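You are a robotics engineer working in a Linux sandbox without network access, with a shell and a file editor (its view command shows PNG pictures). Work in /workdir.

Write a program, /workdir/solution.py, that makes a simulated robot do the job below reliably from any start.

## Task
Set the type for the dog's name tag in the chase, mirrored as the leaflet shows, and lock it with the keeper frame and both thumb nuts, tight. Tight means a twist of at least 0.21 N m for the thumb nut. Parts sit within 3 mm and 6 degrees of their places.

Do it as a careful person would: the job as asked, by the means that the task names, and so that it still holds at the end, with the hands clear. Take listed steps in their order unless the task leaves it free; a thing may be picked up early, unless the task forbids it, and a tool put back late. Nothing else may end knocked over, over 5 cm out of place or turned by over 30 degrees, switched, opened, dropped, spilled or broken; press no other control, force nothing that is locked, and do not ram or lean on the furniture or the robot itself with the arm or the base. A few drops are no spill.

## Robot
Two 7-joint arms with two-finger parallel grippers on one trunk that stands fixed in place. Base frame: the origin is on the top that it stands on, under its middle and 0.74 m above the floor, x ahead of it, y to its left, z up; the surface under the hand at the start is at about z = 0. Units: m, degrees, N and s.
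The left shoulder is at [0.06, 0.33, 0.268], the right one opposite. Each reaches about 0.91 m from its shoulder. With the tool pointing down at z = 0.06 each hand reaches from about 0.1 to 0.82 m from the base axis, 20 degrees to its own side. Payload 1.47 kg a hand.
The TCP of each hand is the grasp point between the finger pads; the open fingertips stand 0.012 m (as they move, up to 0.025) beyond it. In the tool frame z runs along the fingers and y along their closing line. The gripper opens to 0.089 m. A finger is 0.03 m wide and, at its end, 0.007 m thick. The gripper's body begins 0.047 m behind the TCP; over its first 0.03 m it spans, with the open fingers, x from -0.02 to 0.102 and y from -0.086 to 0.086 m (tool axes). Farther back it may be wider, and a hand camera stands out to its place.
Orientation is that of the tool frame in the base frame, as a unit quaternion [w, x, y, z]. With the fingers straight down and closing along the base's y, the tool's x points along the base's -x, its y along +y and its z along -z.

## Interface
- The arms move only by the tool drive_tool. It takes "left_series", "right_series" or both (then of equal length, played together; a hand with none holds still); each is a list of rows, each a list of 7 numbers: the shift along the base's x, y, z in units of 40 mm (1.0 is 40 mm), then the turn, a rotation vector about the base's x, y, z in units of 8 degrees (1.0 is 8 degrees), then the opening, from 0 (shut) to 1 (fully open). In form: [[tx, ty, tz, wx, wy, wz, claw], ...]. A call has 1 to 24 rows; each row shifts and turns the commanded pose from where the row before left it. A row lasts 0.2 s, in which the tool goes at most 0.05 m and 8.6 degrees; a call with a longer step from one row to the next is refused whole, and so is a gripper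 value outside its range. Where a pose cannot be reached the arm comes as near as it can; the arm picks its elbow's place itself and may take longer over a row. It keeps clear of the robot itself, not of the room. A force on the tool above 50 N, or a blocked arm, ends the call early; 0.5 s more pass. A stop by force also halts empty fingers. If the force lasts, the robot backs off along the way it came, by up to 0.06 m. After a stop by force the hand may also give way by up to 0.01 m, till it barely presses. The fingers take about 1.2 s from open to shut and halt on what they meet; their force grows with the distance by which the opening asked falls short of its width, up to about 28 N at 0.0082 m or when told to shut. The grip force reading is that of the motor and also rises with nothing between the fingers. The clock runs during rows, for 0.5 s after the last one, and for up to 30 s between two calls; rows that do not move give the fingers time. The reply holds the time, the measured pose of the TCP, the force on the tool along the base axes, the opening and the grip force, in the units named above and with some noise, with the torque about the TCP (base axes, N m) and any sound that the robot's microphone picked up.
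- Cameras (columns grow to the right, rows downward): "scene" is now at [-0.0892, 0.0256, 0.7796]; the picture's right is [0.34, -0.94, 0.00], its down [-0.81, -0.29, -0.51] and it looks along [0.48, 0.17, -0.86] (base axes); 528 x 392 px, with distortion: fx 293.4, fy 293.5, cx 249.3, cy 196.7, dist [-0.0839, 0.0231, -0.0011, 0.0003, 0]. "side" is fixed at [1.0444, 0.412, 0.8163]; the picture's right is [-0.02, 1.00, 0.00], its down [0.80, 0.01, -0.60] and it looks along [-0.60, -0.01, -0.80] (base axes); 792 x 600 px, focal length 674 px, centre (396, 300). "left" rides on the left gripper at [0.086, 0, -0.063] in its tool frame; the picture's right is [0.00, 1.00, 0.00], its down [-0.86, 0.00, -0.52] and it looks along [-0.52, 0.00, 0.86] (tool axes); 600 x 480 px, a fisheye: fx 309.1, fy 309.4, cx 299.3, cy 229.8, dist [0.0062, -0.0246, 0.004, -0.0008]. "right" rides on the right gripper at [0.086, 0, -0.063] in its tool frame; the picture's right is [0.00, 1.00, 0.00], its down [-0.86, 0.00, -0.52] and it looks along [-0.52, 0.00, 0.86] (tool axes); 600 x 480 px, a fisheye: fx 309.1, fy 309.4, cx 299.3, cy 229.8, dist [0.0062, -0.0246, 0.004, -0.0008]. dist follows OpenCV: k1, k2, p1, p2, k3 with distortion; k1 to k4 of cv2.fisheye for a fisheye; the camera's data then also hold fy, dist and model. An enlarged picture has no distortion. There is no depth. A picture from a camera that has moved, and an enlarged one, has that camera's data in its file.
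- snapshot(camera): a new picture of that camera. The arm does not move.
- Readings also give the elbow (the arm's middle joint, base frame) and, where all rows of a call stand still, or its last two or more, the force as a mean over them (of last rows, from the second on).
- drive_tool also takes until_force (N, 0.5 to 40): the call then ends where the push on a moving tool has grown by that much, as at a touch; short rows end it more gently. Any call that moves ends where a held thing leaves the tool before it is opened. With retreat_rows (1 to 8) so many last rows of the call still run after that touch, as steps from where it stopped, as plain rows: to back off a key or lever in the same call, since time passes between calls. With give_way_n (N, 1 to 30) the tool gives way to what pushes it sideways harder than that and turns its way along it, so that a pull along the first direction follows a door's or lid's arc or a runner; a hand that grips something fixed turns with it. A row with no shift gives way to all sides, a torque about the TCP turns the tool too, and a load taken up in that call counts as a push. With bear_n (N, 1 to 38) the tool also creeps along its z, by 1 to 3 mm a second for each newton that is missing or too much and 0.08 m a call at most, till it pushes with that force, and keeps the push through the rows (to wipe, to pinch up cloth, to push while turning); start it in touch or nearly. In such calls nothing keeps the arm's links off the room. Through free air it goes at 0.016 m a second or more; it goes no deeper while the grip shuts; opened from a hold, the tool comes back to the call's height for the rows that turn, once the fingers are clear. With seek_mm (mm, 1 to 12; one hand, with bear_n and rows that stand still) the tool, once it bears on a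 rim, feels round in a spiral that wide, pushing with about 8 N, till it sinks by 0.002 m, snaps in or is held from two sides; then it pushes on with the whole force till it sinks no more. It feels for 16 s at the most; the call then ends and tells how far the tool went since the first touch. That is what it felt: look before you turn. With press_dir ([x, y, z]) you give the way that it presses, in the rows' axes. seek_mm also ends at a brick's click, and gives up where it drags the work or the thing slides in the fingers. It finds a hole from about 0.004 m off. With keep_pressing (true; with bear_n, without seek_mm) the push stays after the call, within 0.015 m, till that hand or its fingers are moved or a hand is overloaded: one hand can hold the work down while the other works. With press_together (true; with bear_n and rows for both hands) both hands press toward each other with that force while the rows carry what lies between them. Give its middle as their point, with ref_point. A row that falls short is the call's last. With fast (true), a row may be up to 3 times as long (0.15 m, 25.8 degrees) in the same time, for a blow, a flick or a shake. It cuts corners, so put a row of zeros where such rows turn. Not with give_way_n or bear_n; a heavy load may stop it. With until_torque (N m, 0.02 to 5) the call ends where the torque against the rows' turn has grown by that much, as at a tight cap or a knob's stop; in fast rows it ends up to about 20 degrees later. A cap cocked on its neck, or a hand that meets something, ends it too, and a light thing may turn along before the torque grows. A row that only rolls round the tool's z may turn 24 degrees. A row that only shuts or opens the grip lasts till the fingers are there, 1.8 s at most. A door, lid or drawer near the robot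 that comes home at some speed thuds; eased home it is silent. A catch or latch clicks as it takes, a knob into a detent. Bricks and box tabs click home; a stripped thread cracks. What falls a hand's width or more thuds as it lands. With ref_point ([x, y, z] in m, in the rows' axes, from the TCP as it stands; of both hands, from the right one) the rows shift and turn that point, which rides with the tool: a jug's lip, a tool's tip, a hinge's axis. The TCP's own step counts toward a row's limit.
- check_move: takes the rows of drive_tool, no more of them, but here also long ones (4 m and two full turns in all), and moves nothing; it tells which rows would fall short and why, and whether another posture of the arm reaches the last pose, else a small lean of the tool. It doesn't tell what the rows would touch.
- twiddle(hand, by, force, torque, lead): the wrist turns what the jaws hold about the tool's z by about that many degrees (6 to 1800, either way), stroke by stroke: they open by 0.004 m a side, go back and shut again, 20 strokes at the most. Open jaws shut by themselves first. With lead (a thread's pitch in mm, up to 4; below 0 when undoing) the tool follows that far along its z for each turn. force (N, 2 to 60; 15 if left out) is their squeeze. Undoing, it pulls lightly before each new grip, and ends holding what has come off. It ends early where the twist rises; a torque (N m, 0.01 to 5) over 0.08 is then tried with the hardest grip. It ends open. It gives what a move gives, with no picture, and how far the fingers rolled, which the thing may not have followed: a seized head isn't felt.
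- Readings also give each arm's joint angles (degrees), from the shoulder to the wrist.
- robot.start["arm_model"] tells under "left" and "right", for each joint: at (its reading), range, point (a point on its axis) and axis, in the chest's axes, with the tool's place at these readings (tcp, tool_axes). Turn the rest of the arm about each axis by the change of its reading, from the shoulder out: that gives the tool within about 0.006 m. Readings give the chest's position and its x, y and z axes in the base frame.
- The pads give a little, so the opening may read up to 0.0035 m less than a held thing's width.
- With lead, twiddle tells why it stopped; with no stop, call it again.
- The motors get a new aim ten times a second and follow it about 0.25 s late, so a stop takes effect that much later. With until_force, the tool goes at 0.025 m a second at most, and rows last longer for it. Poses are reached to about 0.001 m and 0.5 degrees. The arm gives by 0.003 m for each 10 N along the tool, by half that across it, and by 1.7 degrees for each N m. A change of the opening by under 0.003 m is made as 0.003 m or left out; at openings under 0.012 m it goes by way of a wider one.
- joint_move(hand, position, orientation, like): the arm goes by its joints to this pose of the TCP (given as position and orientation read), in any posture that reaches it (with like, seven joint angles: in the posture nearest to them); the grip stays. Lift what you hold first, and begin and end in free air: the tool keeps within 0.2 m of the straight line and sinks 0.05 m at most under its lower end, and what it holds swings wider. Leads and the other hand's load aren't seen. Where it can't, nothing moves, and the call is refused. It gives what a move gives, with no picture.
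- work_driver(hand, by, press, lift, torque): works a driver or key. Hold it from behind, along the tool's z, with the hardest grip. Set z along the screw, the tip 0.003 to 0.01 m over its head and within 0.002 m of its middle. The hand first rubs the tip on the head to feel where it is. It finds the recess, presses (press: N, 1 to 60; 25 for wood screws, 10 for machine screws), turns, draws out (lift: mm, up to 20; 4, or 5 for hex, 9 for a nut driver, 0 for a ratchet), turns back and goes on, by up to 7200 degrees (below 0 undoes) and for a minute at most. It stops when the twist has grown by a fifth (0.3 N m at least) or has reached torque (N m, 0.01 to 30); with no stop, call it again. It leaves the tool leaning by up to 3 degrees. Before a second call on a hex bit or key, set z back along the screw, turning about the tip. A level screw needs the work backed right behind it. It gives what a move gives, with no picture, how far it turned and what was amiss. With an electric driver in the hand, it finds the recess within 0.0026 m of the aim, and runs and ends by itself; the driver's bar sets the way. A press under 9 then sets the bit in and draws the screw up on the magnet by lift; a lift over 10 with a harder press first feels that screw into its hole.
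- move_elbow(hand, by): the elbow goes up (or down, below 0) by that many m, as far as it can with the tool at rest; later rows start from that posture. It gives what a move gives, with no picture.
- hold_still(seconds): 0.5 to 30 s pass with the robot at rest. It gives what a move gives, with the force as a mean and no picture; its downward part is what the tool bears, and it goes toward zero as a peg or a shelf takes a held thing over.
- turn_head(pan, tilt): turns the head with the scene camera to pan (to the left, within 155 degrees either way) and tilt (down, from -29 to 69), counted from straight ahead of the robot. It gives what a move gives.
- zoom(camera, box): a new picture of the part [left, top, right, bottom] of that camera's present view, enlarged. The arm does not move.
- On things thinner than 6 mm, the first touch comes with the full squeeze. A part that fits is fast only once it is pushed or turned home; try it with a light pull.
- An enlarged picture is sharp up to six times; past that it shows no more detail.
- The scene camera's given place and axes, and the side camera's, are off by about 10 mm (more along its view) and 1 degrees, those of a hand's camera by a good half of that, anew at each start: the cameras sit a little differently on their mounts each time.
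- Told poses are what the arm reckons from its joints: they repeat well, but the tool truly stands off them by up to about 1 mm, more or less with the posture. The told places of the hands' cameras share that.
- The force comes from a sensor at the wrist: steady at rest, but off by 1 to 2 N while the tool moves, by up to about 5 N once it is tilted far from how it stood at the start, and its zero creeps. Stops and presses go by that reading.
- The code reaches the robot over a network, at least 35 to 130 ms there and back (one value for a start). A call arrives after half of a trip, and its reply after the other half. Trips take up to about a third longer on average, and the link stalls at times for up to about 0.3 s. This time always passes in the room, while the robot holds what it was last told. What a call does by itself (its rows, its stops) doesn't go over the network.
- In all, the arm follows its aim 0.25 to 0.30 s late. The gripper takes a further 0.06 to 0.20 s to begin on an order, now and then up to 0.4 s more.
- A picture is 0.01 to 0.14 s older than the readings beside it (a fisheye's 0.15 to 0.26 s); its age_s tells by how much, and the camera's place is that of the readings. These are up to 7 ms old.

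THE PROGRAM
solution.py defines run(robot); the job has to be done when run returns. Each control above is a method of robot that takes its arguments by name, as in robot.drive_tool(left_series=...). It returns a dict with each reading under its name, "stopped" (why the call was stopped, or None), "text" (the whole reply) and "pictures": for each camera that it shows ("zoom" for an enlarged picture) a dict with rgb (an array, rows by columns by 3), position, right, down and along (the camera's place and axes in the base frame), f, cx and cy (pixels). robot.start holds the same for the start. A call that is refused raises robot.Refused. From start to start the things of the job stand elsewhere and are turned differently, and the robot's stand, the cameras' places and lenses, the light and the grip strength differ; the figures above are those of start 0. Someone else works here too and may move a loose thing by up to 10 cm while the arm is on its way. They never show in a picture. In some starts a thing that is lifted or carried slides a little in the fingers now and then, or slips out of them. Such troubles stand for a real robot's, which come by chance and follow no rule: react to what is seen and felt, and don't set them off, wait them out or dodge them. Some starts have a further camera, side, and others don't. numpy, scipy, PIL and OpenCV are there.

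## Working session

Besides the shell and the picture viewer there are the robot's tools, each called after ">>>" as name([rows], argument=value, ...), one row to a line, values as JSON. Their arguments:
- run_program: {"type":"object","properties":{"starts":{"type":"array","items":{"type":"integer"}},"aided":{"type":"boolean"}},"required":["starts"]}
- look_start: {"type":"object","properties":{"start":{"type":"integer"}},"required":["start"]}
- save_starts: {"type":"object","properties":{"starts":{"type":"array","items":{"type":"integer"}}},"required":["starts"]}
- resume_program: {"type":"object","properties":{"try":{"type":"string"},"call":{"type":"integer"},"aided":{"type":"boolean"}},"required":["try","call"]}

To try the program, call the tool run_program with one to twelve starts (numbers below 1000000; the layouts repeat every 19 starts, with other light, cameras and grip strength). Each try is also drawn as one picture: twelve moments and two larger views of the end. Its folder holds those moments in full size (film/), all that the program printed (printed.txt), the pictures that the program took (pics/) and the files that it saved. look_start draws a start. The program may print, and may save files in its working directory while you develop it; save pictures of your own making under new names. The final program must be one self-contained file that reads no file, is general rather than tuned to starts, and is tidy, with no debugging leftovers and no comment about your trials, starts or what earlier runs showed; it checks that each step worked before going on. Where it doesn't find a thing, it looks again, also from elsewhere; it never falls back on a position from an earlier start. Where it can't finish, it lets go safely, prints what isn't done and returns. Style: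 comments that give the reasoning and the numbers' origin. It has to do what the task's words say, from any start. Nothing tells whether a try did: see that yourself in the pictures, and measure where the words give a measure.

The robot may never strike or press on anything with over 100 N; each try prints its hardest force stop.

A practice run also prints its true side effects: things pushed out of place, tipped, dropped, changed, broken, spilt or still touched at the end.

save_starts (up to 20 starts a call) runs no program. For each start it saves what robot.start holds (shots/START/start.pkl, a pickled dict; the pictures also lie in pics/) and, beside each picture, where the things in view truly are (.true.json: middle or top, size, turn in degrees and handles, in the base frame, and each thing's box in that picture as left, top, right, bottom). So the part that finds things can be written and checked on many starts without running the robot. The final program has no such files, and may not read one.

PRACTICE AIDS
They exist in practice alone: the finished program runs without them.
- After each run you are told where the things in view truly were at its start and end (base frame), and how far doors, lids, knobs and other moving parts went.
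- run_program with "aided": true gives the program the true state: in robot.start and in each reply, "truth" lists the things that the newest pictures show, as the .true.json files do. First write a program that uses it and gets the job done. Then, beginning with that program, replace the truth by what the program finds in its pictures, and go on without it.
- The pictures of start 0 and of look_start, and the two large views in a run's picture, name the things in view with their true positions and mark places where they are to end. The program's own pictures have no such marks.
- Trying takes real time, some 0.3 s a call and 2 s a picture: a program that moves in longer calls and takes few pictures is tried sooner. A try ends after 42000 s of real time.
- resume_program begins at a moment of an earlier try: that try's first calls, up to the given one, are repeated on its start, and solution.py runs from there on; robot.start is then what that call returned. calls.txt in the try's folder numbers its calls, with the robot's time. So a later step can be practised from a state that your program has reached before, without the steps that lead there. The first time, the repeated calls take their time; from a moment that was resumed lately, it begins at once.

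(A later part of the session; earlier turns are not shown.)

```bash
cd /workdir && cat src/c_vision.py
```

```text
# ---------------------------------------------------------------- the parts
# Sizes were measured in enlarged hand-camera pictures and by touch. A loose part's frame
# lies in the middle of its underside. The chase's lies in the middle of its top, with x
# along the slot and the red FRONT stripe toward -y; a set block has the chase's axes.

ROW = ('bone', 'E', 'L', 'P', 'A', 'M', 'paw')  # the leaflet's order, seen from the front
WIDTH = {'bone': 25, 'E': 15.5, 'L': 14, 'P': 17, 'A': 19, 'M': 21, 'paw': 22, 'T': 18}
BLOCK_HEIGHT, BODY_DEPTH, FOOT_DEPTH, FOOT_HEIGHT = 35.6, 21.7, 25.7, 9.6
CHASE_HEIGHT, HALF_LENGTH, SLOT_DEPTH, STUD_X, STUD_HEIGHT = 22.0, 113.25, 10.0, 99.75, 22.0
KEEPER_WIDTH, KEEPER_HEIGHT, REST_HEIGHT = 50.0, 8.0, 12.0
NUT_WIDTH, NUT_HEIGHT = 28.0, 14.0

# The raised, mirrored faces as strokes with round ends: (radius, corner, corner, ...).
GLYPHS = {
    'E': [(1.5, (-4.2, 6.8), (4.2, 6.8), (4.2, -6.8), (-4.2, -6.8)), (1.5, (-3.05, 0), (4.2, 0))],
    'L': [(1.5, (3.7, 6.8), (3.7, -6.8), (-3.7, -6.8))],
    'P': [(1.5, (4.55, -6.8), (4.55, 6.8), (-0.6, 6.8), (-2.5, 6.3), (-3.85, 4.9), (-4.35, 3.0),
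           (-3.85, 1.15), (-2.5, -0.25), (-0.6, -0.75), (4.55, -0.75))],
    'A': [(1.5, (-5.8, -6.8), (0, 6.8), (5.8, -6.8)), (1.5, (-4, -2.8), (4, -2.8))],
    'M': [(1.5, (-6.55, -6.8), (-6.55, 6.8), (0, -3.0), (6.55, 6.8), (6.55, -6.8))],
    'T': [(1.5, (-5.15, 6.8), (5.15, 6.8)), (1.5, (0, 6.8), (0, -6.8))],
    'bone': [(3.1, (-6.85, 0), (6.85, 0))] + [(3.07, (x, y), (x, y)) for x in (-6.85, 6.85) for y in (-2.2, 2.2)],
    'paw': [(r, (s * x, y), (s * x, y)) for s in (-1, 1)
            for r, x, y in ((2.3, 2.64, 6.8), (2.2, 6.5, 2.0), (3.85, 0, -1.55), (3.1, 2.85, -4.65))],
}


def glyph_distance(name, xy):
    """Distance from a glyph's outline, below zero inside it."""
    best = np.full(xy.shape[:-1], np.inf)
    for radius, *corners in GLYPHS[name]:
        for a, b in zip(np.array(corners), np.array(corners[1:])):
            t = np.clip((xy - a) @ (b - a) / ((b - a) @ (b - a) + 1e-9), 0, 1)
            best = np.minimum(best, np.linalg.norm(xy - a - t[..., None] * (b - a), axis=-1) - radius)
    return best


def face_pattern(name, per_mm):
    """Points on the top of a block or nut, and how bright each one is."""
    half = (9, 9) if name == 'nut' else (WIDTH[name] / 2 - 0.7, BODY_DEPTH / 2 - 0.6)
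    xy = np.dstack(np.meshgrid(*[np.arange(-int(h * per_mm), int(h * per_mm) + 1) / per_mm for h in half]))
    inside = np.linalg.norm(xy, axis=2) - 3.3 if name == 'nut' else -glyph_distance(name, xy)
    return xy, np.clip(0.5 + inside / 1.2, 0, 1).astype(np.float32)


def glyph_edges(name):
    xy = face_pattern(name, 10)[0]
    distance = glyph_distance(name, xy)
    contours = cv2.findContours((distance < 0).astype(np.uint8), cv2.RETR_LIST, cv2.CHAIN_APPROX_NONE)[0]
    col, row = np.vstack([c[::8, 0] for c in contours]).T
    normal = np.dstack(np.gradient(distance, 0.1)[::-1])[row, col]
    points = xy[row, col] - normal * distance[row, col, None]
    model = np.c_[points, np.full(len(row), BLOCK_HEIGHT), -normal[:, 1], normal[:, 0], 0 * row]
    return model[np.linalg.norm(normal, axis=1) > 0.97]  # leaves out the inner corners


EDGES = {name: glyph_edges(name) for name in GLYPHS}
EDGES['nut'] = np.vstack([circle(3.3, NUT_HEIGHT, 24), circle(13.2, NUT_HEIGHT, 48)])
EDGES['keeper'] = np.vstack([rectangle(HALF_LENGTH, KEEPER_WIDTH / 2, KEEPER_HEIGHT, 36, 10),
                             rectangle(68.4, 11.8, KEEPER_HEIGHT, 20, 8),
                             circle(3.6, KEEPER_HEIGHT, 8, STUD_X), circle(3.6, KEEPER_HEIGHT, 8, -STUD_X)])
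EDGES['chase'] = np.vstack([rectangle(HALF_LENGTH, 35, 0, 40, 14),
                            lines(((-50, -28.1, 0), (50, -28.1, 0), 24), ((-50, -29, 0), (-50, -34, 0), 5),
                                  ((50, -29, 0), (50, -34, 0), 5))])


def size_of(name):
    if name in GLYPHS:
        return WIDTH[name], FOOT_DEPTH, BLOCK_HEIGHT
    return (NUT_WIDTH, NUT_WIDTH, NUT_HEIGHT) if name == 'nut' else (2 * HALF_LENGTH, KEEPER_WIDTH, KEEPER_HEIGHT)


def corners_of(name, pose, margin=0.0):
    x, y, z = size_of(name)
    return apply(pose, grid([-x / 2 - margin, x / 2 + margin], [-y / 2 - margin, y / 2 + margin], [0, z]))


def place_in_row(name):
    """A block's pose in the chase's frame: the row is centred, with 0.15 mm between feet."""
    widths = [WIDTH[n] + 0.15 for n in ROW]
    i = ROW.index(name)
    return shift(sum(widths[:i]) + widths[i] / 2 - sum(widths) / 2, 0, -SLOT_DEPTH)


class Part:
    """A loose thing and where it was last seen."""

    def __init__(self, name, pose, score=1.0):
        self.name, self.pose, self.score = name, pose, score


# ---------------------------------------------------------------- finding them

def blobs(mask, plane, per_mm, close=1.0):
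    """The patches of a mask made by View.flat: (pose, length, width, area) of each."""
    size = 2 * int(close * per_mm) + 1
    mask = cv2.morphologyEx((mask > 0.5).astype(np.uint8), cv2.MORPH_CLOSE, np.ones((size, size)))
    for contour in cv2.findContours(mask, cv2.RETR_EXTERNAL, cv2.CHAIN_APPROX_SIMPLE)[0]:
        middle, (a, b), angle = cv2.minAreaRect(contour)
        x, y = (np.array(middle) - len(mask) // 2) / per_mm
        yield (plane @ level(x, y, 0, angle if a >= b else angle + 90), max(a, b) / per_mm,
               min(a, b) / per_mm, cv2.contourArea(contour) / per_mm ** 2)


def peaks(image, floor, radius):
    """Local maxima of a View.flat image, strongest first, in pixels from its middle."""
    image = image.copy()
    while True:
        _, value, _, spot = cv2.minMaxLoc(image)
        if value < floor:
            return
        cv2.circle(image, spot, int(radius), -1.0, -1)
        yield np.array(spot) - len(image) // 2, value


def share_in(view, mask, points):
    return float(view.sample(view.project(points)[None], mask).mean())


PATTERNS = {name: face_pattern(name, 1.5)[1] for name in (*GLYPHS, 'nut')}


def read_glyph(view, plane, half=26):
    """The glyph that best matches near a plane's origin: score, name and its face's pose."""
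    wide = view.flat(plane, 1.42 * half, 1.5, view.rgb[..., :2].mean(2))
    middle, keep = len(wide) // 2, int(half * 1.5)
    best = (-1.0, None, None)
    for angle in range(0, 360, 6):
        turned = cv2.warpAffine(wide, cv2.getRotationMatrix2D((middle, middle), angle, 1), wide.shape)
        turned = turned[middle - keep:middle + keep + 1, middle - keep:middle + keep + 1]
        for name in GLYPHS:
            match = cv2.matchTemplate(turned, PATTERNS[name], cv2.TM_CCOEFF_NORMED)
            _, score, _, spot = cv2.minMaxLoc(match)
            if score > best[0]:
                x, y = (np.array(spot) - np.array(match.shape[::-1]) // 2) / 1.5
                best = score, name, plane @ turn(z=angle) @ shift(x, y)
    return best


def find_blocks(view, centre, half):
    """Standing blocks. The leather tag bears the same signs, but on brown, not on black,
    and has no brass sides; so brass is looked for first and then read."""
    masks, plane = view.masks, level(*centre, BLOCK_HEIGHT)
    brass = cv2.GaussianBlur(view.flat(plane @ shift(z=-6), half, 1.0, masks['brass']), (0, 0), 8)
    brass[brass < cv2.dilate(brass, np.ones((15, 15)))] = 0
    for spot, _ in peaks(brass, 0.25, 22):
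        near = plane @ shift(*spot)
        if share_in(view, masks['brass'], apply(near, circle(42, -10, 24)[:, :3])) > 0.45:
            continue  # the wooden floor
        score, name, face = read_glyph(view, near)
        xy, bright = face_pattern(name, 1.0)
        colours = view.sample(view.project(apply(face, np.dstack([xy, 0 * bright]))))
        ground, sign = np.median(colours[bright < 0.1], 0), np.median(colours[bright > 0.9], 0)
        if score > 0.78 and (ground[0] + 8) / (ground[1] + 8) < 1.25 * (sign[0] + 8) / (sign[1] + 8):
            yield Part(name, face @ shift(z=-BLOCK_HEIGHT), score)


def find_nuts(view, centre, half):
    """A nut is a grey disc with a black hole, and table round it."""
    masks, plane = view.masks, level(*centre, NUT_HEIGHT)
    grey = view.rgb.mean(2)
    match = cv2.matchTemplate(view.flat(plane, half + 9, 1.5, grey), PATTERNS['nut'], cv2.TM_CCOEFF_NORMED)
    for spot, score in peaks(match, 0.8, 20):
        top = plane @ shift(*spot / 1.5)
        hole, disc, around = (apply(top, circle(r, z, 24)[:, :3]) for r, z in ((1, 0), (9.5, 0), (23, -7)))
        coloured = sum(share_in(view, masks[m], disc) for m in ('table', 'blue', 'red', 'brass'))
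        if (share_in(view, grey, hole) < 0.6 * share_in(view, grey, disc) and coloured < 0.3
                and share_in(view, masks['table'], around) > 0.45):
            yield Part('nut', top @ shift(z=-NUT_HEIGHT), score)


def find_keeper(view, centre, half):
    plane = level(*centre, REST_HEIGHT + KEEPER_HEIGHT)
    for pose, length, width, _ in blobs(view.flat(plane, half, 1.0, view.masks['blue']), plane, 1.0, 4):
        if 205 < length < 260 and 40 < width < 75:
            yield Part('keeper', pose @ shift(z=-KEEPER_HEIGHT))


def scan(view, centre, half):
    """All loose parts that a picture shows within a square on the table."""
    return [*find_blocks(view, centre, half), *find_nuts(view, centre, half)]


def find_chase(view, centre, half):
    """The chase's pose from its red stripe; the grey body lies behind the stripe."""
    masks, plane = view.masks, level(*centre, CHASE_HEIGHT)
    body, beyond = grid(range(-100, 101, 20), [-20, 0, 25], [0]), grid(range(-100, 101, 20), [-55, 65], [0])
    best, found = 1.2, None
    for stripe, length, width, _ in blobs(view.flat(plane, half, 1.0, masks['red']), plane, 1.0):
        if 80 < length < 120 and width < 22:
            for flip in (0, 180):
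                pose = stripe @ turn(z=flip) @ shift(y=31.5)
                score = (1 - share_in(view, masks['table'] + masks['brass'], apply(pose, body))
                         + share_in(view, masks['table'], apply(pose, beyond)))
                if score > best:
                    best, found = score, pose
    return found


def find_leaflet(views, guess, reach, spin):
    """The easel's pose, within reach and spin of a guess: the middle of the sheet's lower
    edge, with y pointing behind it. The sheet (420 wide, rising 265 over 134) is laid
    where it has most paper just inside its outline and table just outside."""
    contrasts = []
    for view in views:
        table, grey = view.masks['table'], view.rgb.mean(2)
        paper = np.clip(grey / np.median(grey[table > 0]) - 0.5, 0, 1) * (1 - table)
        contrasts.append(cv2.GaussianBlur(paper - table, (0, 0), 1.0))
    slope = np.array([[1, 0, 0], [0, 134 / 297, 265 / 297], [0, 0, 0]])

    def best(pose, reach, step, spin, spin_step):
        inner = np.vstack([grid(range(-200, 201, 25), [step], [0]),
                           grid([step - 210, 210 - step], range(20, 291, 30), [0])]) @ slope
        outer = np.vstack([grid(range(-200, 201, 25), [-step], [0]),
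                           grid([-step - 210, 210 + step], range(10, 131, 30), [0]) @ slope])
        ticks = np.arange(-reach, reach + 1, step)
        spots, options = grid(ticks, ticks, [0])[:, None] + pose[:3, 3], []
        for yaw in yaw_of(pose) + np.arange(-spin, spin + 0.1, spin_step):
            value = sum(sign * view.sample(view.project(apply(turn(z=yaw), points) + spots), contrast).mean(1)
                        for view, contrast in zip(views, contrasts) for sign, points in ((1, inner), (-1, outer)))
            options.append((value.max(), *spots[value.argmax(), 0, :2], yaw))
        value, x, y, yaw = max(options)
        return value, level(x, y, 0, yaw)

    value, pose = best(guess, reach, 10, spin, 3)
    return best(pose, 12, 4, 3, 1)[1] if value > 0.8 else None


def visible_edges(name, pose, view):
    """A part's edge model for one view. A glyph's walls are almost as bright as its
    face, so edges whose wall is turned to the camera are left out."""
    model = EDGES[name]
    if name in GLYPHS:
        sight = apply(inverse(pose), view.pose[:3, 3]) - model[:, :3]
        return model[(sight[:, 0] * model[:, 4] - sight[:, 1] * model[:, 3]) < 0.12 * sight[:, 2]]
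    return model


def refine(name, pose, views, spread, reaches):
    """Fit a part to those of its edges that the pictures show."""
    sightings = []
    for view in views:
        model = visible_edges(name, pose, view)
        points = apply(pose, model[:, :3])
        model = model[view.shows(view.project(points), 8) & view.sees(points)]
        if len(model) >= 10:
            sightings.append((view, model))
    return fit_edges(sightings, pose, spread, reaches) if sightings else (pose, 0.0)
```

```bash
cd /workdir && cat src/d_plan.py
```

```text
# ---------------------------------------------------------------- keeping clear

FINGER_HALF = 15.6
RISE = 62.0        # a load lifted this far passes 14 mm over the set type, the tallest part
TRAVEL_FLOOR = 54.0


class Solid:
    """The convex hull of some points."""

    def __init__(self, points):
        self.planes = np.unique(ConvexHull(points).equations.round(5), axis=0)

    def distance(self, points):
        return (points @ self.planes[:, :3].T + self.planes[:, 3]).max(1)

    def hides(self, eye, points, margin=1.0):
        """Which points have the solid between them and the eye."""
        outside = points @ self.planes[:, :3].T + self.planes[:, 3] - margin
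        slope = (eye - points) @ self.planes[:, :3].T
        cut = -outside / np.where(slope == 0, 1e-9, slope)
        enters, leaves = np.where(slope < 0, cut, 0).max(1), np.where(slope >= 0, cut, 1).min(1)
        return np.maximum(enters, 0) < leaves


def box(pose, half_x, half_y, low, high):
    return Solid(apply(pose, grid([-half_x, half_x], [-half_y, half_y], [low, high])))


def post(x, y, radius, low, high, lean=0.0):
    rings = [circle(radius * 1.02, z, 16, dx)[:, :3] for z, dx in ((low, 0), (high, lean))]
    return Solid(np.vstack(rings) + [x, y, 0])


def easel(leaflet, margin):
    half = 210 + margin
    outline = (-margin, 0), (134 - margin, 265 + margin), (193 + margin, 265 + margin), (193 + margin, 0)
    return Solid(apply(leaflet, [(x, y, z) for x in (-half, half) for y, z in outline]))


def part_solid(part):
    if part.name == 'nut':
        return Solid(apply(part.pose, np.vstack([circle(14.3, z, 16)[:, :3] for z in (0, NUT_HEIGHT)])))
    return Solid(corners_of(part.name, part.pose))


# The head's mast as the hand cameras show it: foot, neck, plate, flange and leaning pole.
MAST = [post(0, 0, 48, 0, 45), post(0, 0, 36, 0, 100), box(shift(), 70, 26, 88, 118),
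        post(-82, 0, 31, 88, 126), post(0, 0, 16, 118, 720, lean=-160)]


def balls(points, radius):
    return np.c_[points, np.full(len(points), radius)]


# Gripper body, camera with its bracket, and the wrist behind them, in the tool frame.
HAND_BALLS = np.vstack([
    balls(grid([0], [-24, 0, 24], [-80, -110]), 38), balls(grid([0], [0], [-140, -170, -200, -230, -260]), 46),
    balls(grid([88], [0], [-65]), 25), balls(grid([72], [0], [-88]), 12), balls(grid([55], [0], [-108]), 12)])


def finger_balls(opening):
    """Both fingers with their links, in the tool frame."""
    y, tip = opening / 2, tip_reach(opening)
    one = np.vstack([
        balls(grid(np.linspace(-12.1, 12.1, 5), [y + 3.5], tip - np.array([3.5, 10, 20, 32])), 3.5),
        balls(grid([-5, 5], [y + 8], tip - np.array([12, 22, 32])), 4.5),
        balls(grid([-6, 6], [y + 14], [tip - 48]), 11), balls(grid([0], [y / 2 + 48], [tip - 72]), 17)])
    return np.vstack([one, one * [1, -1, 1, 1]])


def finger_solids(tool, opening):
    ways = np.vstack([np.eye(3), -np.eye(3)])[:, None]
    return [Solid(apply(tool, (one[:, :3] + one[:, 3:] * ways).reshape(-1, 3)))
            for one in np.split(finger_balls(opening), 2)]


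def load_balls(name, pose):
    """Points along a part's edges."""
    x, y, z = size_of(name)
    return balls(apply(pose, grid(np.linspace(-x / 2, x / 2, int(x / 15) + 2), [-y / 2, 0, y / 2], [0, z])), 0)


def carried(pose, spheres):
    return np.c_[apply(pose, spheres[:, :3]), spheres[:, 3]]


def arm_balls(points, axes):
    """Upper arm and forearm for the joint places that Kinematics.forward gives. The upper
    arm's housing stands 120 mm off toward the robot's middle, the elbow's 130 mm away."""
    shoulder, elbow, wrist = points[0], points[3], points[4]
    inward = -np.sign(shoulder[1]) * axes[1]
    bend = wrist + axes[4] * ((elbow - wrist) @ axes[4])
    return balls(np.vstack([
        np.linspace(shoulder, elbow, 6), np.linspace(bend, wrist, 7), wrist + np.outer([-50, 50], inward),
        np.linspace(shoulder, (shoulder + points[2]) / 2, 4) + 68 * inward,
        np.linspace(elbow, 0.7 * bend + 0.3 * wrist, 3) - 78 * inward]), 53)


def gap_to(solids, spheres):
    return min([(s.distance(spheres[:, :3]) - spheres[:, 3]).min() for s in solids], default=np.inf)


def gap_between(a, b):
    return (np.linalg.norm(a[:, None, :3] - b[None, :, :3], axis=2) - a[:, 3:] - b[:, 3]).min()


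def approach(tool, rise=RISE):
    """The way to a pose: from a hover along the tool's axis, the last 10 mm straight down."""
    above = shift(z=10) @ tool
    return above @ shift(z=(rise - 10) / tool[2, 2]), above, tool


class Room:
    """The tall things that the arms have to keep clear of, and the ways round them."""

    def __init__(self, hands):
        self.furniture, self.parked, self.other_arm = [], {}, {}
        self.bases = [post(*hand.kinematics.shoulder[:2], radius, 0, high)
                      for hand in hands for radius, high in ((64, 14), (48, 300))]
        for hand in hands:
            # Parked high and close in, an arm hides little from the head's camera.
            x, y, _ = hand.kinematics.shoulder
            self.parked[hand] = hand.kinematics.solve(level(x, y, 0, -20 * np.sign(y)) @ shift(270, 0, 600) @ DOWN)
        for hand, other in zip(hands, hands[::-1]):
            tool, points, axes = other.kinematics.forward(self.parked[other])
            self.other_arm[hand] = np.vstack([arm_balls(points, axes), carried(tool, HAND_BALLS),
                                              carried(tool, finger_balls(FULL_OPENING))])

    def furnish(self, chase, leaflet, margin):
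        """The easel, with a margin for how well it is known, and the walls: the chase is
        screwed down 555 mm from the one behind it and 815 mm from the one on its left."""
        self.furniture = [easel(leaflet, margin), box(chase @ shift(y=545 + 500), 2000, 500, -800, 2000),
                          box(chase @ shift(x=-805 - 500), 500, 2000, -800, 2000)]

    def gap(self, hand, joints, extra, floor=-np.inf):
        """The least gap of an arm in a posture to anything tall; extra holds the balls of
        the fingers and the load, which like the hand must stay above floor."""
        tool, points, axes = hand.kinematics.forward(joints)
        grip, arm = carried(tool, np.vstack([HAND_BALLS, extra])), arm_balls(points, axes)
        whole = np.vstack([grip, arm])
        return min(gap_to(self.bases, grip), gap_between(grip, arm[:6]), gap_to(MAST + self.furniture, whole),
                   gap_between(whole, self.other_arm[hand]), (grip[:, 2] - grip[:, 3]).min() - floor)

    def access(self, hand, tool, fingers, load, solids, rise=RISE):
        """What it costs to take the fingers and their load to a pose and back among some
        low solids; infinite if it can't be done. Tight gaps and a stretched arm cost."""
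        hover, above, _ = approach(tool, rise)
        grip = np.vstack([HAND_BALLS, fingers])
        way = [tool, *np.linspace(above, hover, 6)]
        low = gap_to(solids, np.vstack([carried(pose, grip) for pose in way]))
        if tool[2, 2] > -0.99:  # a leaning hand takes its load sideways too
            low = min(low, gap_to(solids, np.vstack([carried(pose, load) for pose in way[1:]])))
        on_table = carried(tool, HAND_BALLS)
        if low < 1.2 or (on_table[:, 2] - on_table[:, 3]).min() < 8:
            return np.inf
        ends = [hand.kinematics.solve(pose) for pose in (tool, hover)]
        if ends[0] is None or ends[1] is None or abs(ends[0][6] - ends[1][6]) > 90:
            return np.inf
        tall = min(self.gap(hand, q, np.vstack([fingers, load])) for q in np.linspace(*ends, 4))
        if tall < 6:
            return np.inf
        return (3 * max(8 - low, 0) + 1.5 * max(25 - tall, 0) + max(55 - ends[0][3], 0)
                + max(abs(ends[0][6]) - 155, 0))

    def route(self, hand, goal, extra):
        """Postures that lead to goal by straight joint moves, or None."""
        start = hand.joints

        def gap(joints):
            return self.gap(hand, joints, extra, TRAVEL_FLOOR)

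        def free(a, b):
            # Keep 12 mm, or what the ends themselves have.
            need = min(12, gap(a) - 1.5, gap(b) - 1.5)
            count = int(np.abs((b - a) * [2, 2, 2, 2, 1, 1, 0.5]).max() / 5) + 3
            return all(gap(q) >= need for q in np.linspace(a, b, count)[1:-1])

        def length(*path):
            return np.abs(np.diff(path, axis=0) * [1, 1, 1, 1, 0.5, 0.5, 0.3]).sum()

        if free(start, goal):
            return [goal]
        vias = []
        x, y, _ = hand.kinematics.shoulder
        for radius, z in product((200, 270, 350, 450, 560), (130, 220, 330, 450)):
            upright = hand.kinematics.solve(level(x + radius, y, z) @ DOWN)
            if upright is not None:
                for first, last in product((start[0], (start[0] + goal[0]) / 2, goal[0], self.parked[hand][0]),
                                           (start[6], (start[6] + goal[6]) / 2, goal[6])):
                    vias.append(np.r_[first, upright[1:6], last])
        vias = sorted((q for q in vias if gap(q) > 15), key=lambda q: length(start, q, goal))
        near_start, near_goal = [], []
        for via in vias:
            leaves, arrives = free(start, via), free(via, goal)
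            if leaves and arrives:
                return [via, goal]
            near_start += [via] * leaves
            near_goal += [via] * arrives
        for a, b in sorted(product(near_start, near_goal), key=lambda ab: length(start, *ab, goal))[:80]:
            if free(a, b):
                return [a, b, goal]
        return None


def hops(kinematics, start, goal):
    """Split a joint move so that each piece stays well within what joint_move allows
    (200 mm off the straight line, 50 mm under its lower end)."""
    path = np.array([kinematics.forward(q)[0][:3, 3] for q in np.linspace(start, goal, 9)])
    off_line = np.linalg.norm(path - np.linspace(path[0], path[-1], 9), axis=1).max()
    if off_line < 130 and path[:, 2].min() > min(path[0, 2], path[-1, 2]) - 30:
        return [goal]
    middle = (start + goal) / 2
    return hops(kinematics, start, middle) + hops(kinematics, middle, goal)


# ---------------------------------------------------------------- grasps

class Grasp:
    """A way to hold a part. heading: where the camera is, in the part's frame. lean: about
    the closing line, above 0 with the camera up. offset: of the fingers along the heading."""

    def __init__(self, name, heading, lean=0.0, offset=0.0):
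        self.key = heading, lean, offset
        if name in GLYPHS:
            # The fingertips stay 4 mm over the foot, and so over the chase.
            self.width, low = (BODY_DEPTH if heading % 180 == 0 else WIDTH[name] - 0.4), FOOT_HEIGHT + 4
        else:
            self.width, low = (NUT_WIDTH, 4.0) if name == 'nut' else (KEEPER_WIDTH, 2.0)
        self.opening = self.width + 11  # leaves a few mm a side, also beside a block's foot
        tip = tip_reach(self.width)
        tool = (turn(z=heading) @ shift(offset) @ DOWN @ turn(y=lean)
                @ shift(np.clip(lean / 4, -8, 8), 0, 6 - tip))
        lowest = (carried(tool, finger_balls(self.width))[:, 2] - 3.5).min()
        self.tool = shift(z=low - lowest) @ tool  # in the part's frame
        self.fingers = np.vstack([finger_balls(self.width), finger_balls(self.opening)])
        self.load = load_balls(name, inverse(self.tool))
        self.cost = abs(lean) * 0.5 + abs(offset) * 0.3


def symmetries(name):
    """The turns that leave a part looking the same."""
    return {'nut': range(0, 360, 20), 'keeper': (0, 180), 'bone': (0, 180)}.get(name, (0,))


def fetching_grasps(name):
    """Every grasp that will do for moving a part to a handier spot."""
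    leans = 0, 15, -15, 25, 35, 45
    if name in GLYPHS:
        return [Grasp(name, *key) for key in product((0, 90, 180, 270), leans, (0, -7, 7))]
    if name == 'nut':
        return [Grasp(name, 0, *key) for key in product(leans, (0, -7, 7))]
    return [Grasp(name, 0, *key) for key in product(leans[:5], (0, -25, -50, -75, 25, 50, 75))]


def setting_grasps(name):
    """Upright grasps with which a part can go into its place. The fingers are wider than
    a block and sink into its sides, so they must not overhang the block set before it:
    they end 1.5 mm short of that face and overhang the free side instead."""
    if name in ROW[1:]:
        offset = FINGER_HALF + 1.5 - WIDTH[name] / 2
        return [Grasp(name, 0, 0, offset), Grasp(name, 180, 0, -offset)]
    return [Grasp(name, 0)]
```

```bash
cd /workdir && cat src/e_bench.py
```

```text
# ---------------------------------------------------------------- the bench

def square(centre, half):
    return grid([-half, 0, half], [-half, 0, half], [0, BLOCK_HEIGHT]) + [*centre, 0]


TILES = grid(range(-60, 1000, 240), range(-720, 721, 240), [0])[:, :2]  # all that the arms reach
TILE_HALF = 145  # neighbouring tiles overlap by more than a block's size


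class Head:
    """The scene camera. Its pan axis stands 160 mm behind the mast's foot."""

    def __init__(self, robot):
        self.robot, self.aim, self.whole = robot, None, None

    @staticmethod
    def aim_for(spot):
        """Pan and tilt, in coarse steps so that one turn serves several tiles. The robot
        may stand with its back to a wall, so the head turns by 35 degrees at most."""
        x, y = spot[0] + 160, spot[1]
        return 35 * int(np.clip(round(np.degrees(np.arctan2(y, x)) / 35), -1, 1)), 69 if np.hypot(x, y) < 550 else 50

    def face(self, spot):
        if self.aim != self.aim_for(spot):
            self.aim = self.aim_for(spot)
            self.robot.turn_head(pan=self.aim[0], tilt=self.aim[1])
            self.whole = View(self.robot.snapshot(camera='scene')['pictures']['scene'])
        return self.whole

    def look(self, points):
        return View(self.robot.zoom(camera='scene', box=self.whole.box_round(points, 2))['pictures']['zoom'])


def merged(parts):
    """Drop each sighting that an earlier one in the list already accounts for. There
    are two nuts; their sightings are one if no farther apart than the head may be off."""
    kept = []
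    for part in parts:
        same = 45 if part.name == 'nut' else np.inf
        if all(apart(part.pose, old.pose) > (same if old.name == part.name else 18) for old in kept):
            kept.append(part)
    return kept


class Bench:
    """What is known of the table: the chase, the loose parts and those in their places."""

    def __init__(self, robot, hands, room):
        self.hands, self.room, self.head = hands, room, Head(robot)
        self.chase, self.leaflet, self.head_error = None, None, np.eye(4)
        self.loose, self.seated, self.overviews = [], [], []

    def named(self, name):
        return [part for part in self.loose if part.name == name]

    def placed(self):
        return [Part(part.name, self.chase @ part.pose) for part in self.seated]

    def solids(self, but=None):
        """The low things that fingers might meet: the chase, its screw tabs and the parts."""
        fixed = [box(self.chase, HALF_LENGTH, 35, -CHASE_HEIGHT, 0), box(self.chase, 130, 12, -CHASE_HEIGHT, -14)]
        return fixed + [part_solid(part) for part in self.loose + self.placed() if part is not but]

    def is_bare(self, name, pose):
        """Whether a part put there would have plain table all round it."""
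        x, y, _ = size_of(name)
        points = apply(pose, grid(np.linspace(-x / 2 - 25, x / 2 + 25, int(x / 10) + 6), np.linspace(-y / 2 - 25, y / 2 + 25, 9), [0]))
        return (gap_to(self.solids(), balls(points + [0, 0, 3], 0)) > 0
                and any(share_in(view, view.masks['table'], points) > 0.98 for view in self.overviews))

    def look(self, hand, points=None, load=None):
        """A hand's picture that knows what stands in its way."""
        view = hand.look(points)
        view.screens = finger_solids(hand.pose, hand.opening) + ([part_solid(load)] if load else [])
        return view

    def tiles(self, camera, spots, half):
        """Enlarged pictures of those squares in which a camera sees some table."""
        if camera is not self.head:
            whole = camera.look()
            self.overviews.append(whole)
        for spot in spots:
            whole = self.head.face(spot) if camera is self.head else whole
            points = grid(np.linspace(-half, half, 9), np.linspace(-half, half, 9), [0]) + [*spot, 0]
            if share_in(whole, whole.masks['table'], points) > 0.15:
                yield camera.look(square(spot, half)), spot

    def find_fixtures(self):
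        """The chase and the leaflet's easel behind it, by the head."""
        spots = sorted(TILES, key=lambda spot: np.hypot(spot[0] - 400, spot[1]))
        found = (find_chase(view, spot, 250) for view, spot in self.tiles(self.head, spots, 250))
        self.chase = next((pose for pose in found if pose is not None), None)
        if self.chase is None:
            raise Trouble('the chase was not found')
        # The leaflet faces whoever works at the chase's front.
        guess = self.chase @ shift(0, 200, -CHASE_HEIGHT)
        found = (find_leaflet([self.head.face(apply(self.chase, [0, y, 0]))], guess, 400, 45) for y in (200, 500, -300))
        self.leaflet = next((pose for pose in found if pose is not None), None)
        if self.leaflet is None:
            raise Trouble('the leaflet was not found, so the arms cannot keep clear of it')
        self.room.furnish(self.chase, self.leaflet, 45)

    def fix_chase(self, hand):
        """Find the chase from a hand above it. The head is off by up to 40 mm, and by much
        the same all over the table, so this also corrects what the head sees."""
        rough, found = self.chase, find_chase(hand.look(), self.chase[:2, 3], 200)
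        if found is None:
            raise Trouble('the hand does not see the chase')
        self.chase = found
        self.chase = self.measure_chase(hand, reaches=(6, 4, 2, 1, 0.6))
        self.head_error = shift(*(rough - self.chase)[:2, 3])
        self.leaflet = inverse(self.head_error) @ self.leaflet
        self.room.furnish(self.chase, self.leaflet, 28)

    def fix_leaflet(self):
        """Parts may lie close by the easel, so it is fitted to the hands' overviews."""
        found = find_leaflet(self.overviews, self.leaflet, 30, 3)
        if found is not None:
            self.leaflet = found
            self.room.furnish(self.chase, self.leaflet, 10)

    def believable(self, view, part):
        """False for the leaflet's drawings, the screws in the arms' feet and all on the chase."""
        x, y, _ = apply(inverse(self.chase), part.pose[:3, 3])
        spot = part.pose[None, :3, 3]
        return not (abs(x) < 130 and abs(y) < 35 or gap_to(self.room.bases, balls(spot, 6)) < 0
                    or easel(self.leaflet, 0).hides(view.pose[:3, 3], spot)[0])

    def sightings(self, camera, near):
        """Yields what a camera finds, tile by tile, beginning near a pose if one is given."""
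        order = Head.aim_for if near is None else lambda spot: np.hypot(*(spot - near[:2, 3]))
        for view, spot in self.tiles(camera, sorted(TILES, key=order), TILE_HALF):
            whole = self.head.whole if camera is self.head else self.overviews[-1]
            parts = scan(view, spot, TILE_HALF) + list(find_keeper(whole, spot, 260))
            if camera is self.head:
                parts = [Part(p.name, inverse(self.head_error) @ p.pose, p.score - 0.05) for p in parts]
            yield [part for part in parts if self.believable(view, part)]

    def look_round(self, hand, part):
        """From a hover, find a part and its neighbours afresh: any may have been moved.
        Gives the close picture of the part."""
        view, spot = self.look(hand), part.pose[:2, 3]
        found = [p for p in (*scan(view, spot, 140), *find_keeper(view, spot, 260)) if self.believable(view, p)]
        found = merged(sorted(found, key=lambda p: -p.score))
        same = sorted((p for p in found if p.name == part.name), key=lambda p: apart(p.pose, part.pose))
        self.loose.remove(part)
        self.loose = merged(found + self.loose)
        if not same:
            raise Trouble(f'the {part.name} is not where it was seen')
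        self.loose[self.loose.index(same[0])] = part
        turns = [same[0].pose @ turn(z=angle) for angle in symmetries(part.name)]
        pose = min(turns, key=lambda p: abs(wrap(yaw_of(p) - yaw_of(part.pose))))
        if part.name == 'keeper':
            pose[2, 3] = part.pose[2, 3]
            pose, share = refine('keeper', pose, [view], [8, 5, 2, 0, 0, 3], [7, 4, 1.5, 0.7])
        else:
            view = self.look(hand, corners_of(part.name, pose, 4))
            pose, share = refine(part.name, pose, [view], [2, 2, 0, 0, 0, 5 * (part.name != 'nut')], [1.2, 0.8, 0.5])
        part.pose = pose
        if share < 0.5:
            raise Trouble(f'the {part.name} is not seen clearly')
        return view

    def measure_chase(self, hand, load=None, reaches=(2.5, 1.2, 0.6)):
        """The chase as this hand sees it from where it is. The arm's reckoning is off by
        up to 1 mm, differently in each posture, so this is done anew for each part."""
        view = self.look(hand, load=load)
        view.screens += [part_solid(part) for part in self.loose + self.placed()]
        pose = level(*self.chase[:3, 3], yaw_of(self.chase))
        pose, share = refine('chase', pose, [view], [5, 5, 2, 0.5, 0.5, 2], reaches)
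        if share < 0.6:
            raise Trouble('the chase is not seen clearly')
        return pose
```

```bash
cd /workdir && cat src/f_task.py; cat dev/r5.py dev/dbg.py dev/util.py dev/build.sh
```

```text
# ---------------------------------------------------------------- the job

class Move:
    """One carry: which hand takes a part how, in which of its equal-looking poses, and
    where to. final tells the part's place from a spot on the way."""

    def __init__(self, cost, hand, grasp, source, goal, final):
        self.cost, self.hand, self.grasp = cost, hand, grasp
        self.source, self.goal, self.final = source, goal, final


def pick_rise(name):
    return 130 if name == 'keeper' else RISE  # the long keeper has to fit into the picture


class Planner:
    """Chooses hand and grasp. A part that no upright grasp takes straight to its place
    (too far, too near the mast, hemmed in) is first moved to a free spot."""

    def __init__(self, bench):
        self.bench, self.room, self.hands = bench, bench.room, bench.hands
        self.barred = []  # tool poses that the robot turned down

    def cheapest(self, hand, grasp, poses, solids, rise=RISE):
        best = np.inf, None
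        for pose in poses:
            tool = pose @ grasp.tool
            if any(who is hand and is_near(tool, bad, 8, 8) for who, bad in self.barred):
                continue
            cost = self.room.access(hand, tool, grasp.fingers, grasp.load, solids, rise)
            # A grasp that the hand is lined up for already is kept.
            cost += 8 * (not is_near(hand.pose, tool, 160, 12))
            best = min(best, (cost, pose), key=lambda option: option[0])
        return best

    def takes(self, name, pose, grasps, solids):
        """(cost, hand, grasp, pose) of each way to pick a part up, cheapest first."""
        poses, options = [pose @ turn(z=angle) for angle in symmetries(name)], []
        for hand, grasp in product(self.hands, grasps):
            cost, source = self.cheapest(hand, grasp, poses, solids, pick_rise(name))
            if cost < np.inf:
                options.append((cost + grasp.cost, hand, grasp, source))
        return sorted(options, key=lambda option: option[0])

    def direct(self, name, pose, place, solids):
        goals = [self.bench.chase @ place @ turn(z=angle) for angle in symmetries(name)]
        moves = []
        for cost, hand, grasp, source in self.takes(name, pose, setting_grasps(name), solids):
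            more, goal = self.cheapest(hand, grasp, goals, solids)
            if more < np.inf:
                moves.append(Move(cost + more, hand, grasp, source, goal, True))
        return min(moves, key=lambda move: move.cost, default=None)

    def free_spot(self, name, hand, grasp, place, solids):
        """A pose on bare table that this grasp can reach and a setting grasp can leave."""
        chase = self.bench.chase
        spots = sorted(apply(chase, grid(range(-330, 331, 55), range(-220, 221, 55), [0])),
                       key=lambda spot: np.linalg.norm(spot - chase[:3, 3]))
        best = np.inf, None
        for x, y, _ in spots:
            for yaw in range(0, 360, 30):
                pose = level(x, y, 0, yaw_of(chase) + yaw)
                cost = self.cheapest(hand, grasp, [pose], solids)[0] if self.bench.is_bare(name, pose) else np.inf
                onward = self.direct(name, pose, place, solids) if cost < min(best[0], 40) else None
                if onward and cost + onward.cost < best[0]:
                    best = cost + onward.cost, pose
            if best[0] < 70:
                break
        return best[1]

    def plan(self, part, place):
        solids = self.bench.solids(but=part)
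        move = self.direct(part.name, part.pose, place, solids)
        if move and move.cost < 90:
            return move
        for cost, hand, grasp, source in self.takes(part.name, part.pose, fetching_grasps(part.name), solids)[:8]:
            if move and cost > move.cost - 50:
                break
            goal = self.free_spot(part.name, hand, grasp, place, solids)
            if goal is not None:
                return Move(cost, hand, grasp, source, goal, False)
        if move is None:
            raise Trouble(f'no hand can take the {part.name} where it is')
        return move


class Job:
    def __init__(self, robot):
        self.robot = robot
        self.hands = [Hand(robot, side) for side in ('left', 'right')]
        self.room = Room(self.hands)
        self.bench = Bench(robot, self.hands, self.room)
        self.planner = Planner(self.bench)

    # ------------------------------------------------------------ getting about

    def swing_to(self, hand, goal, load=np.zeros((0, 4))):
        """To a posture, round all that is tall; the other arm is parked first."""
        for other in self.hands:
            if other is not hand and not self.is_parked(other):
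                self.swing_to_alone(other, self.room.parked[other], np.zeros((0, 4)))
        self.swing_to_alone(hand, goal, load)

    def swing_to_alone(self, hand, goal, load):
        path = self.room.route(hand, goal, np.vstack([finger_balls(hand.opening), load]))
        if path is None:
            raise Trouble('there is no free way')
        for via in path:
            for hop in hops(hand.kinematics, hand.joints, via):
                hand.swing(hop)
                if hand.stopped:
                    raise Trouble(hand.stopped)

    def is_parked(self, hand):
        return np.abs(hand.joints - self.room.parked[hand]).max() < 8

    def travel(self, hand, pose, load=np.zeros((0, 4))):
        if not is_near(hand.pose, pose, 40, 20):
            goal = hand.kinematics.solve(pose)
            if goal is None:
                raise Trouble('a pose is out of reach')
            self.swing_to(hand, goal, load)
        if not hand.move(pose):
            raise Trouble(hand.stopped)

    def get_ready(self):
        """Park the arms, calibrate their cameras and find the chase."""
        for hand in self.hands:
            # Straight up first: the hands may start beside the easel, which is 265 high.
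            if hand.pose[2, 3] < 340:
                hand.move(shift(z=340 - hand.pose[2, 3]) @ hand.pose)
        for hand in self.hands:
            hand.swing(self.room.parked[hand])
            hand.rest()
        for hand in self.hands:
            if hand.calibrate() < 0.8 and hand.calibrate() < 0.6:
                raise Trouble('a hand camera does not show the fingers')
            hand.grip(FULL_OPENING)
        self.bench.find_fixtures()
        fingers, options = finger_balls(FULL_OPENING), []
        for hand, heading in product(self.hands, (90, -90, 45, -45, 135, -135, 0, 180)):
            tool = self.bench.chase @ turn(z=heading) @ shift(-20, 0, 130) @ DOWN
            options.append((self.room.access(hand, tool, fingers, fingers, []) + heading % 90, hand, tool))
        _, hand, tool = min(options, key=lambda option: option[0])
        self.travel(hand, tool)
        self.bench.fix_chase(hand)

    def cameras(self):
        """Yields one camera after another, each from a place of its own: the parked hands
        look back at the robot's feet; with joint 6 raised they look out over the table."""
        for change in ((0, 0), (0, -35), None, (25, -20), (-15, -20), (45, 0)):
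            if change is None:
                self.swing_to(self.hands[-1], self.room.parked[self.hands[-1]])
                yield self.bench.head
                continue
            for hand in self.hands:
                goal = self.room.parked[hand] + [change[0], 0, 0, 0, 0, change[1], 0]
                if self.room.gap(hand, goal, finger_balls(FULL_OPENING)) > 12:
                    self.swing_to(hand, goal)
                    hand.grip(FULL_OPENING)
                    yield hand

    def search(self, wanted, near=None):
        """Look over the table until all the wanted names are known."""
        bench, found = self.bench, []

        def complete():
            parts = merged(known + sorted(found, key=lambda part: -part.score))
            bench.loose = parts
            sure = [part.name for part in parts if part.score > 0.86]
            return all(sure.count(name) >= wanted.count(name) for name in wanted)

        known = bench.loose
        for camera in self.cameras():
            for parts in bench.sightings(camera, near):
                found += parts
                if near is not None and complete():
                    return
            if complete():
                return

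    # ------------------------------------------------------------ taking and carrying

    def line_up(self, part, place):
        """Hover over a part in the grasp that suits where it really is."""
        view, looked_with = None, None
        for _ in range(6):
            move = self.planner.plan(part, place)
            hand, way = move.hand, approach(move.source @ move.grasp.tool, pick_rise(part.name))
            if hand is looked_with and is_near(hand.pose, way[0], 25, 15):
                if hand.can_move(*way):
                    return move, view
                self.planner.barred.append((hand, way[-1]))
                continue
            if abs(hand.opening_asked - move.grasp.opening) > 2:
                hand.grip(move.grasp.opening)
            try:
                self.travel(hand, way[0])
            except self.robot.Refused:
                self.planner.barred.append((hand, way[-1]))
                continue
            view, looked_with = self.bench.look_round(hand, part), hand
        raise Trouble(f'no grasp of the {part.name} holds up to a closer look')

    def close_look(self, hand, name, pose):
        return self.bench.look(hand, None if name == 'keeper' else corners_of(name, pose, 4))

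    def pick(self, part, move, first_view):
        """Take a part from its hover. Gives its pose in the tool frame."""
        hand, grasp, name = move.hand, move.grasp, part.name
        hand.grip(grasp.opening)
        hover, above, tool = approach(move.source @ grasp.tool, pick_rise(name))
        hand.move(hover)
        if not hand.move(above, tool, until_force=5):
            raise Trouble(f'the fingers met something on their way to the {name}')
        # Two views from different heights tell how high the part is by the arm's reckoning.
        spin = 2 * (name != 'nut')
        views = [first_view, self.close_look(hand, name, move.source)]
        pose, share = refine(name, move.source, views, [2, 2, 2, 0, 0, spin], [1.4, 0.8, 0.5])
        say('  at grasp', P(move.source), P(pose), round(share, 2))
        if share < 0.55:
            raise Trouble(f'the {name} is not between the fingers')
        hand.move(pose @ grasp.tool, speed=20)
        hand.grip(0)
        pose, share = refine(name, pose, [self.close_look(hand, name, pose)], [1, 1, 0, 0, 0, spin], [1.2, 0.8, 0.5])
        held = inverse(hand.pose) @ pose
        say('  gripped', hand.opening, P(inverse(inverse(grasp.tool)) @ held), round(share, 2), hand.force)
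        if abs(hand.opening - grasp.width + 1.5) > 3.5 or share < 0.5:
            raise Trouble(f'the {name} was not gripped squarely')
        self.bench.loose.remove(part)
        hover, above, _ = approach(hand.pose, pick_rise(name))
        if not hand.move(above, hover, speed=80):
            raise Trouble(hand.stopped)
        return held

    def check_hold(self, hand, name, held):
        """Whether the part still sits in the fingers as it was gripped."""
        pose = hand.pose @ held
        seen, share = refine(name, pose, [self.close_look(hand, name, pose)], [1, 1, 0, 0, 0, name != 'nut'], [1.2, 0.8, 0.5])
        say('  hold', hand.opening, P(inverse(pose) @ seen), round(share, 2), hand.force)
        if share < 0.5 or not is_near(seen, pose, 0.6, 1.5):
            raise Trouble(f'the {name} slid in the fingers')

    def put_down(self, move, name, held):
        hand = move.hand
        hover, above, tool = approach(move.goal @ inverse(held))
        self.travel(hand, hover, move.grasp.load)
        self.check_hold(hand, name, held)
        hand.move(above, until_force=5)
        hand.move(shift(z=-4) @ tool, speed=10, until_force=3)
        say('  down', hand.stopped, P(hand.pose @ held))
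        hand.grip(move.grasp.opening)
        self.bench.loose.append(Part(name, move.goal))
        hand.move(above, hover)

    # ------------------------------------------------------------ setting

    def set_part(self, move, name, place, held):
        hand, bench = move.hand, self.bench
        place = inverse(bench.chase) @ move.goal
        chase = bench.chase

        def tool(dx=0.0, dz=0.0, dy=0.0):
            return chase @ shift(dx, dy, dz) @ place @ inverse(held)

        def measure():
            self.check_hold(hand, name, held)
            pose = bench.measure_chase(hand, Part(name, hand.pose @ held))
            say('  chase', P(pose), step_between(chase, pose))
            return pose

        if name in GLYPHS:
            self.travel(hand, tool(3, RISE), move.grasp.load)
            chase = measure()
            hand.move(tool(3, RISE))
            hand.move(tool(3, SLOT_DEPTH + 4), until_force=4)
            chase = measure()
            hand.move(tool(0.4, SLOT_DEPTH + 4), speed=20)
            hand.move(tool(0.4, -2), speed=10, until_force=6)
            say('  in', hand.stopped, P(inverse(place) @ inverse(chase) @ hand.pose @ held), hand.force)
            hand.move(tool(0, 0.3), speed=10)
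            say('  slid', hand.force)
            hand.grip(move.grasp.opening)
            hand.move(tool(0, RISE))
            pose = chase @ place
            seen, share = refine(name, pose, [self.close_look(hand, name, pose)], [2, 2, 0, 0, 0, 3], [1.4, 0.8, 0.5])
            say('  set', P(inverse(pose) @ seen), round(share, 2))
        elif name == 'keeper':
            self.travel(hand, tool(0, RISE, 45), move.grasp.load)
            chase = measure()
            hand.move(tool(0, 32, 45))
            chase = measure()
            hand.move(tool(0, 32), speed=40)
            hand.move(tool(0, -2), speed=10, until_force=6)
            say('  in', hand.stopped, P(inverse(place) @ inverse(chase) @ hand.pose @ held), hand.force, hand.torque)
            hand.grip(move.grasp.opening)
            hand.move(tool(0, RISE + 30))
        else:
            self.travel(hand, tool(0, RISE), move.grasp.load)
            chase = measure()
            hand.move(tool(0, 20))
            chase = measure()
            hand.move(tool(0, 20))
            hand.move(tool(0, 0), speed=6, until_force=4)
            say('  in', hand.stopped, P(inverse(place) @ inverse(chase) @ hand.pose @ held), hand.force, hand.torque)
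            for _ in range(5):
                reply = hand.read(self.robot.twiddle(hand=hand.side, by=1800, lead=1.0, torque=0.3))
                say(reply['text'][-500:], P(inverse(chase) @ hand.pose @ held))
                if reply['stopped']:
                    break
            hand.aim = hand.pose
            hand.opening_asked = move.grasp.opening
            hand.move(shift(z=RISE) @ hand.pose)
        bench.seated.append(Part(name, place))

    def install(self, name, place):
        for _ in range(3):
            if not self.bench.named(name):
                self.search([name])
            part = min(self.bench.named(name), key=lambda p: apart(p.pose, self.bench.chase @ place))
            move, view = self.line_up(part, place)
            say(name, move.hand.side, move.grasp.key, round(move.cost), move.final)
            held = self.pick(part, move, view)
            if move.final:
                return self.set_part(move, name, place, held)
            self.put_down(move, name, held)


STEPS = [*((name, place_in_row(name)) for name in ROW), ('keeper', shift()),
         ('nut', shift(-STUD_X, 0, KEEPER_HEIGHT)), ('nut', shift(STUD_X, 0, KEEPER_HEIGHT))]
import traceback
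def run(robot):
    t=time.time()
    _look=Bench.look
    def look(self,hand,points=None,load=None):
        v=_look(self,hand,points,load); keep(sys._getframe(1).f_code.co_name+'/'+sys._getframe(2).f_code.co_name,v,hand.pose); return v
    import sys
    Bench.look=look
    try:
        j=Job(robot); j.get_ready(); print('chase',P(j.bench.chase),P(j.bench.leaflet))
        j.search([n for n,_ in STEPS]); j.bench.fix_leaflet(); print(P(j.bench.leaflet),[(p.name,P(p.pose),round(p.score,2)) for p in j.bench.loose],time.time()-t)
        for name,place in STEPS: j.install(name,place)
    except Exception: traceback.print_exc(file=sys.stdout)
    finally: dump(); print(time.time()-t)


# ---- development helpers (never in the final file)
import pickle, time
np.set_printoptions(suppress=True, precision=2, linewidth=200)
LOG = []
def keep(n, v, extra=None):
    d = {k: x for k, x in v.__dict__.items() if k not in ('masks', 'screens')}
    d['rgb'] = cv2.imencode('.jpg', v.rgb.astype(np.uint8), [cv2.IMWRITE_JPEG_QUALITY, 96, cv2.IMWRITE_JPEG_SAMPLING_FACTOR, cv2.IMWRITE_JPEG_SAMPLING_FACTOR_444])[1]
    d['planes'] = [s.planes for s in v.screens]
    LOG.append((n, d, extra))
def dump():
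    pickle.dump(LOG, open('log.pkl', 'wb'))
def P(T):
    return '(%.1f %.1f %.1f %.1f)' % (*T[:3, 3], yaw_of(T))
def say(*a): print(*a)
import pickle,glob,json,sys
from sol import *
np.set_printoptions(suppress=True,precision=2,linewidth=160)
def mk(d):
    v=View.__new__(View); v.__dict__.update(d); v.rgb=v.rgb.astype(np.float32); return v
def save(im,n='v'): cv2.imwrite(f'/workdir/dev/{n}.png',np.clip(im,0,255).astype(np.uint8)[...,::-1])
def tile(ims,cols):
    H=max(i.shape[0] for i in ims);W=max(i.shape[1] for i in ims)
    ims=[np.pad(i,((0,H-i.shape[0]),(0,W-i.shape[1]),(0,0))) for i in ims]
    while len(ims)%cols: ims.append(ims[0]*0)
    return np.vstack([np.hstack(ims[k:k+cols]) for k in range(0,len(ims),cols)])
def truth(s):
    T={}
    for f in glob.glob(f'/workdir/shots/{s%19}/pics/*.true.json'):
        for t in json.load(open(f))['things']: T[(t['name'],tuple(t['centre']))]=t
    out=[]
    for t in T.values():
        n=t['name'].replace(' block','').replace('letter ','').replace('thumb ','').replace(' frame','')
        out.append((n.upper() if len(n)==1 else n,level(t['centre'][0]*1000,t['centre'][1]*1000,t['foot_top_z'][0]*1000,t['yaw'])))
    return out
def start(s): return pickle.load(open(f'/workdir/shots/{s}/start.pkl','rb'))
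def mk(d):
    v=View.__new__(View); v.__dict__.update(d); v.screens=[]
    if v.rgb.ndim<3: v.rgb=cv2.imdecode(v.rgb,1)
    for p in d.get('planes',[]): s=Solid.__new__(Solid); s.planes=p; v.screens.append(s)
    v.rgb=v.rgb.astype(np.float32); return v
def log(name): return pickle.load(open(glob.glob(f'/workdir/runs/{name}/log.pkl')[-1],'rb'))
def P(T): return '(%.1f %.1f %.1f %.1f)' % (*T[:3, 3], yaw_of(T))
#!/bin/bash
cd /workdir; cat src/*.py "$@" > solution.py; python3 -m py_compile solution.py && cat src/*.py > dev/sol.py
```

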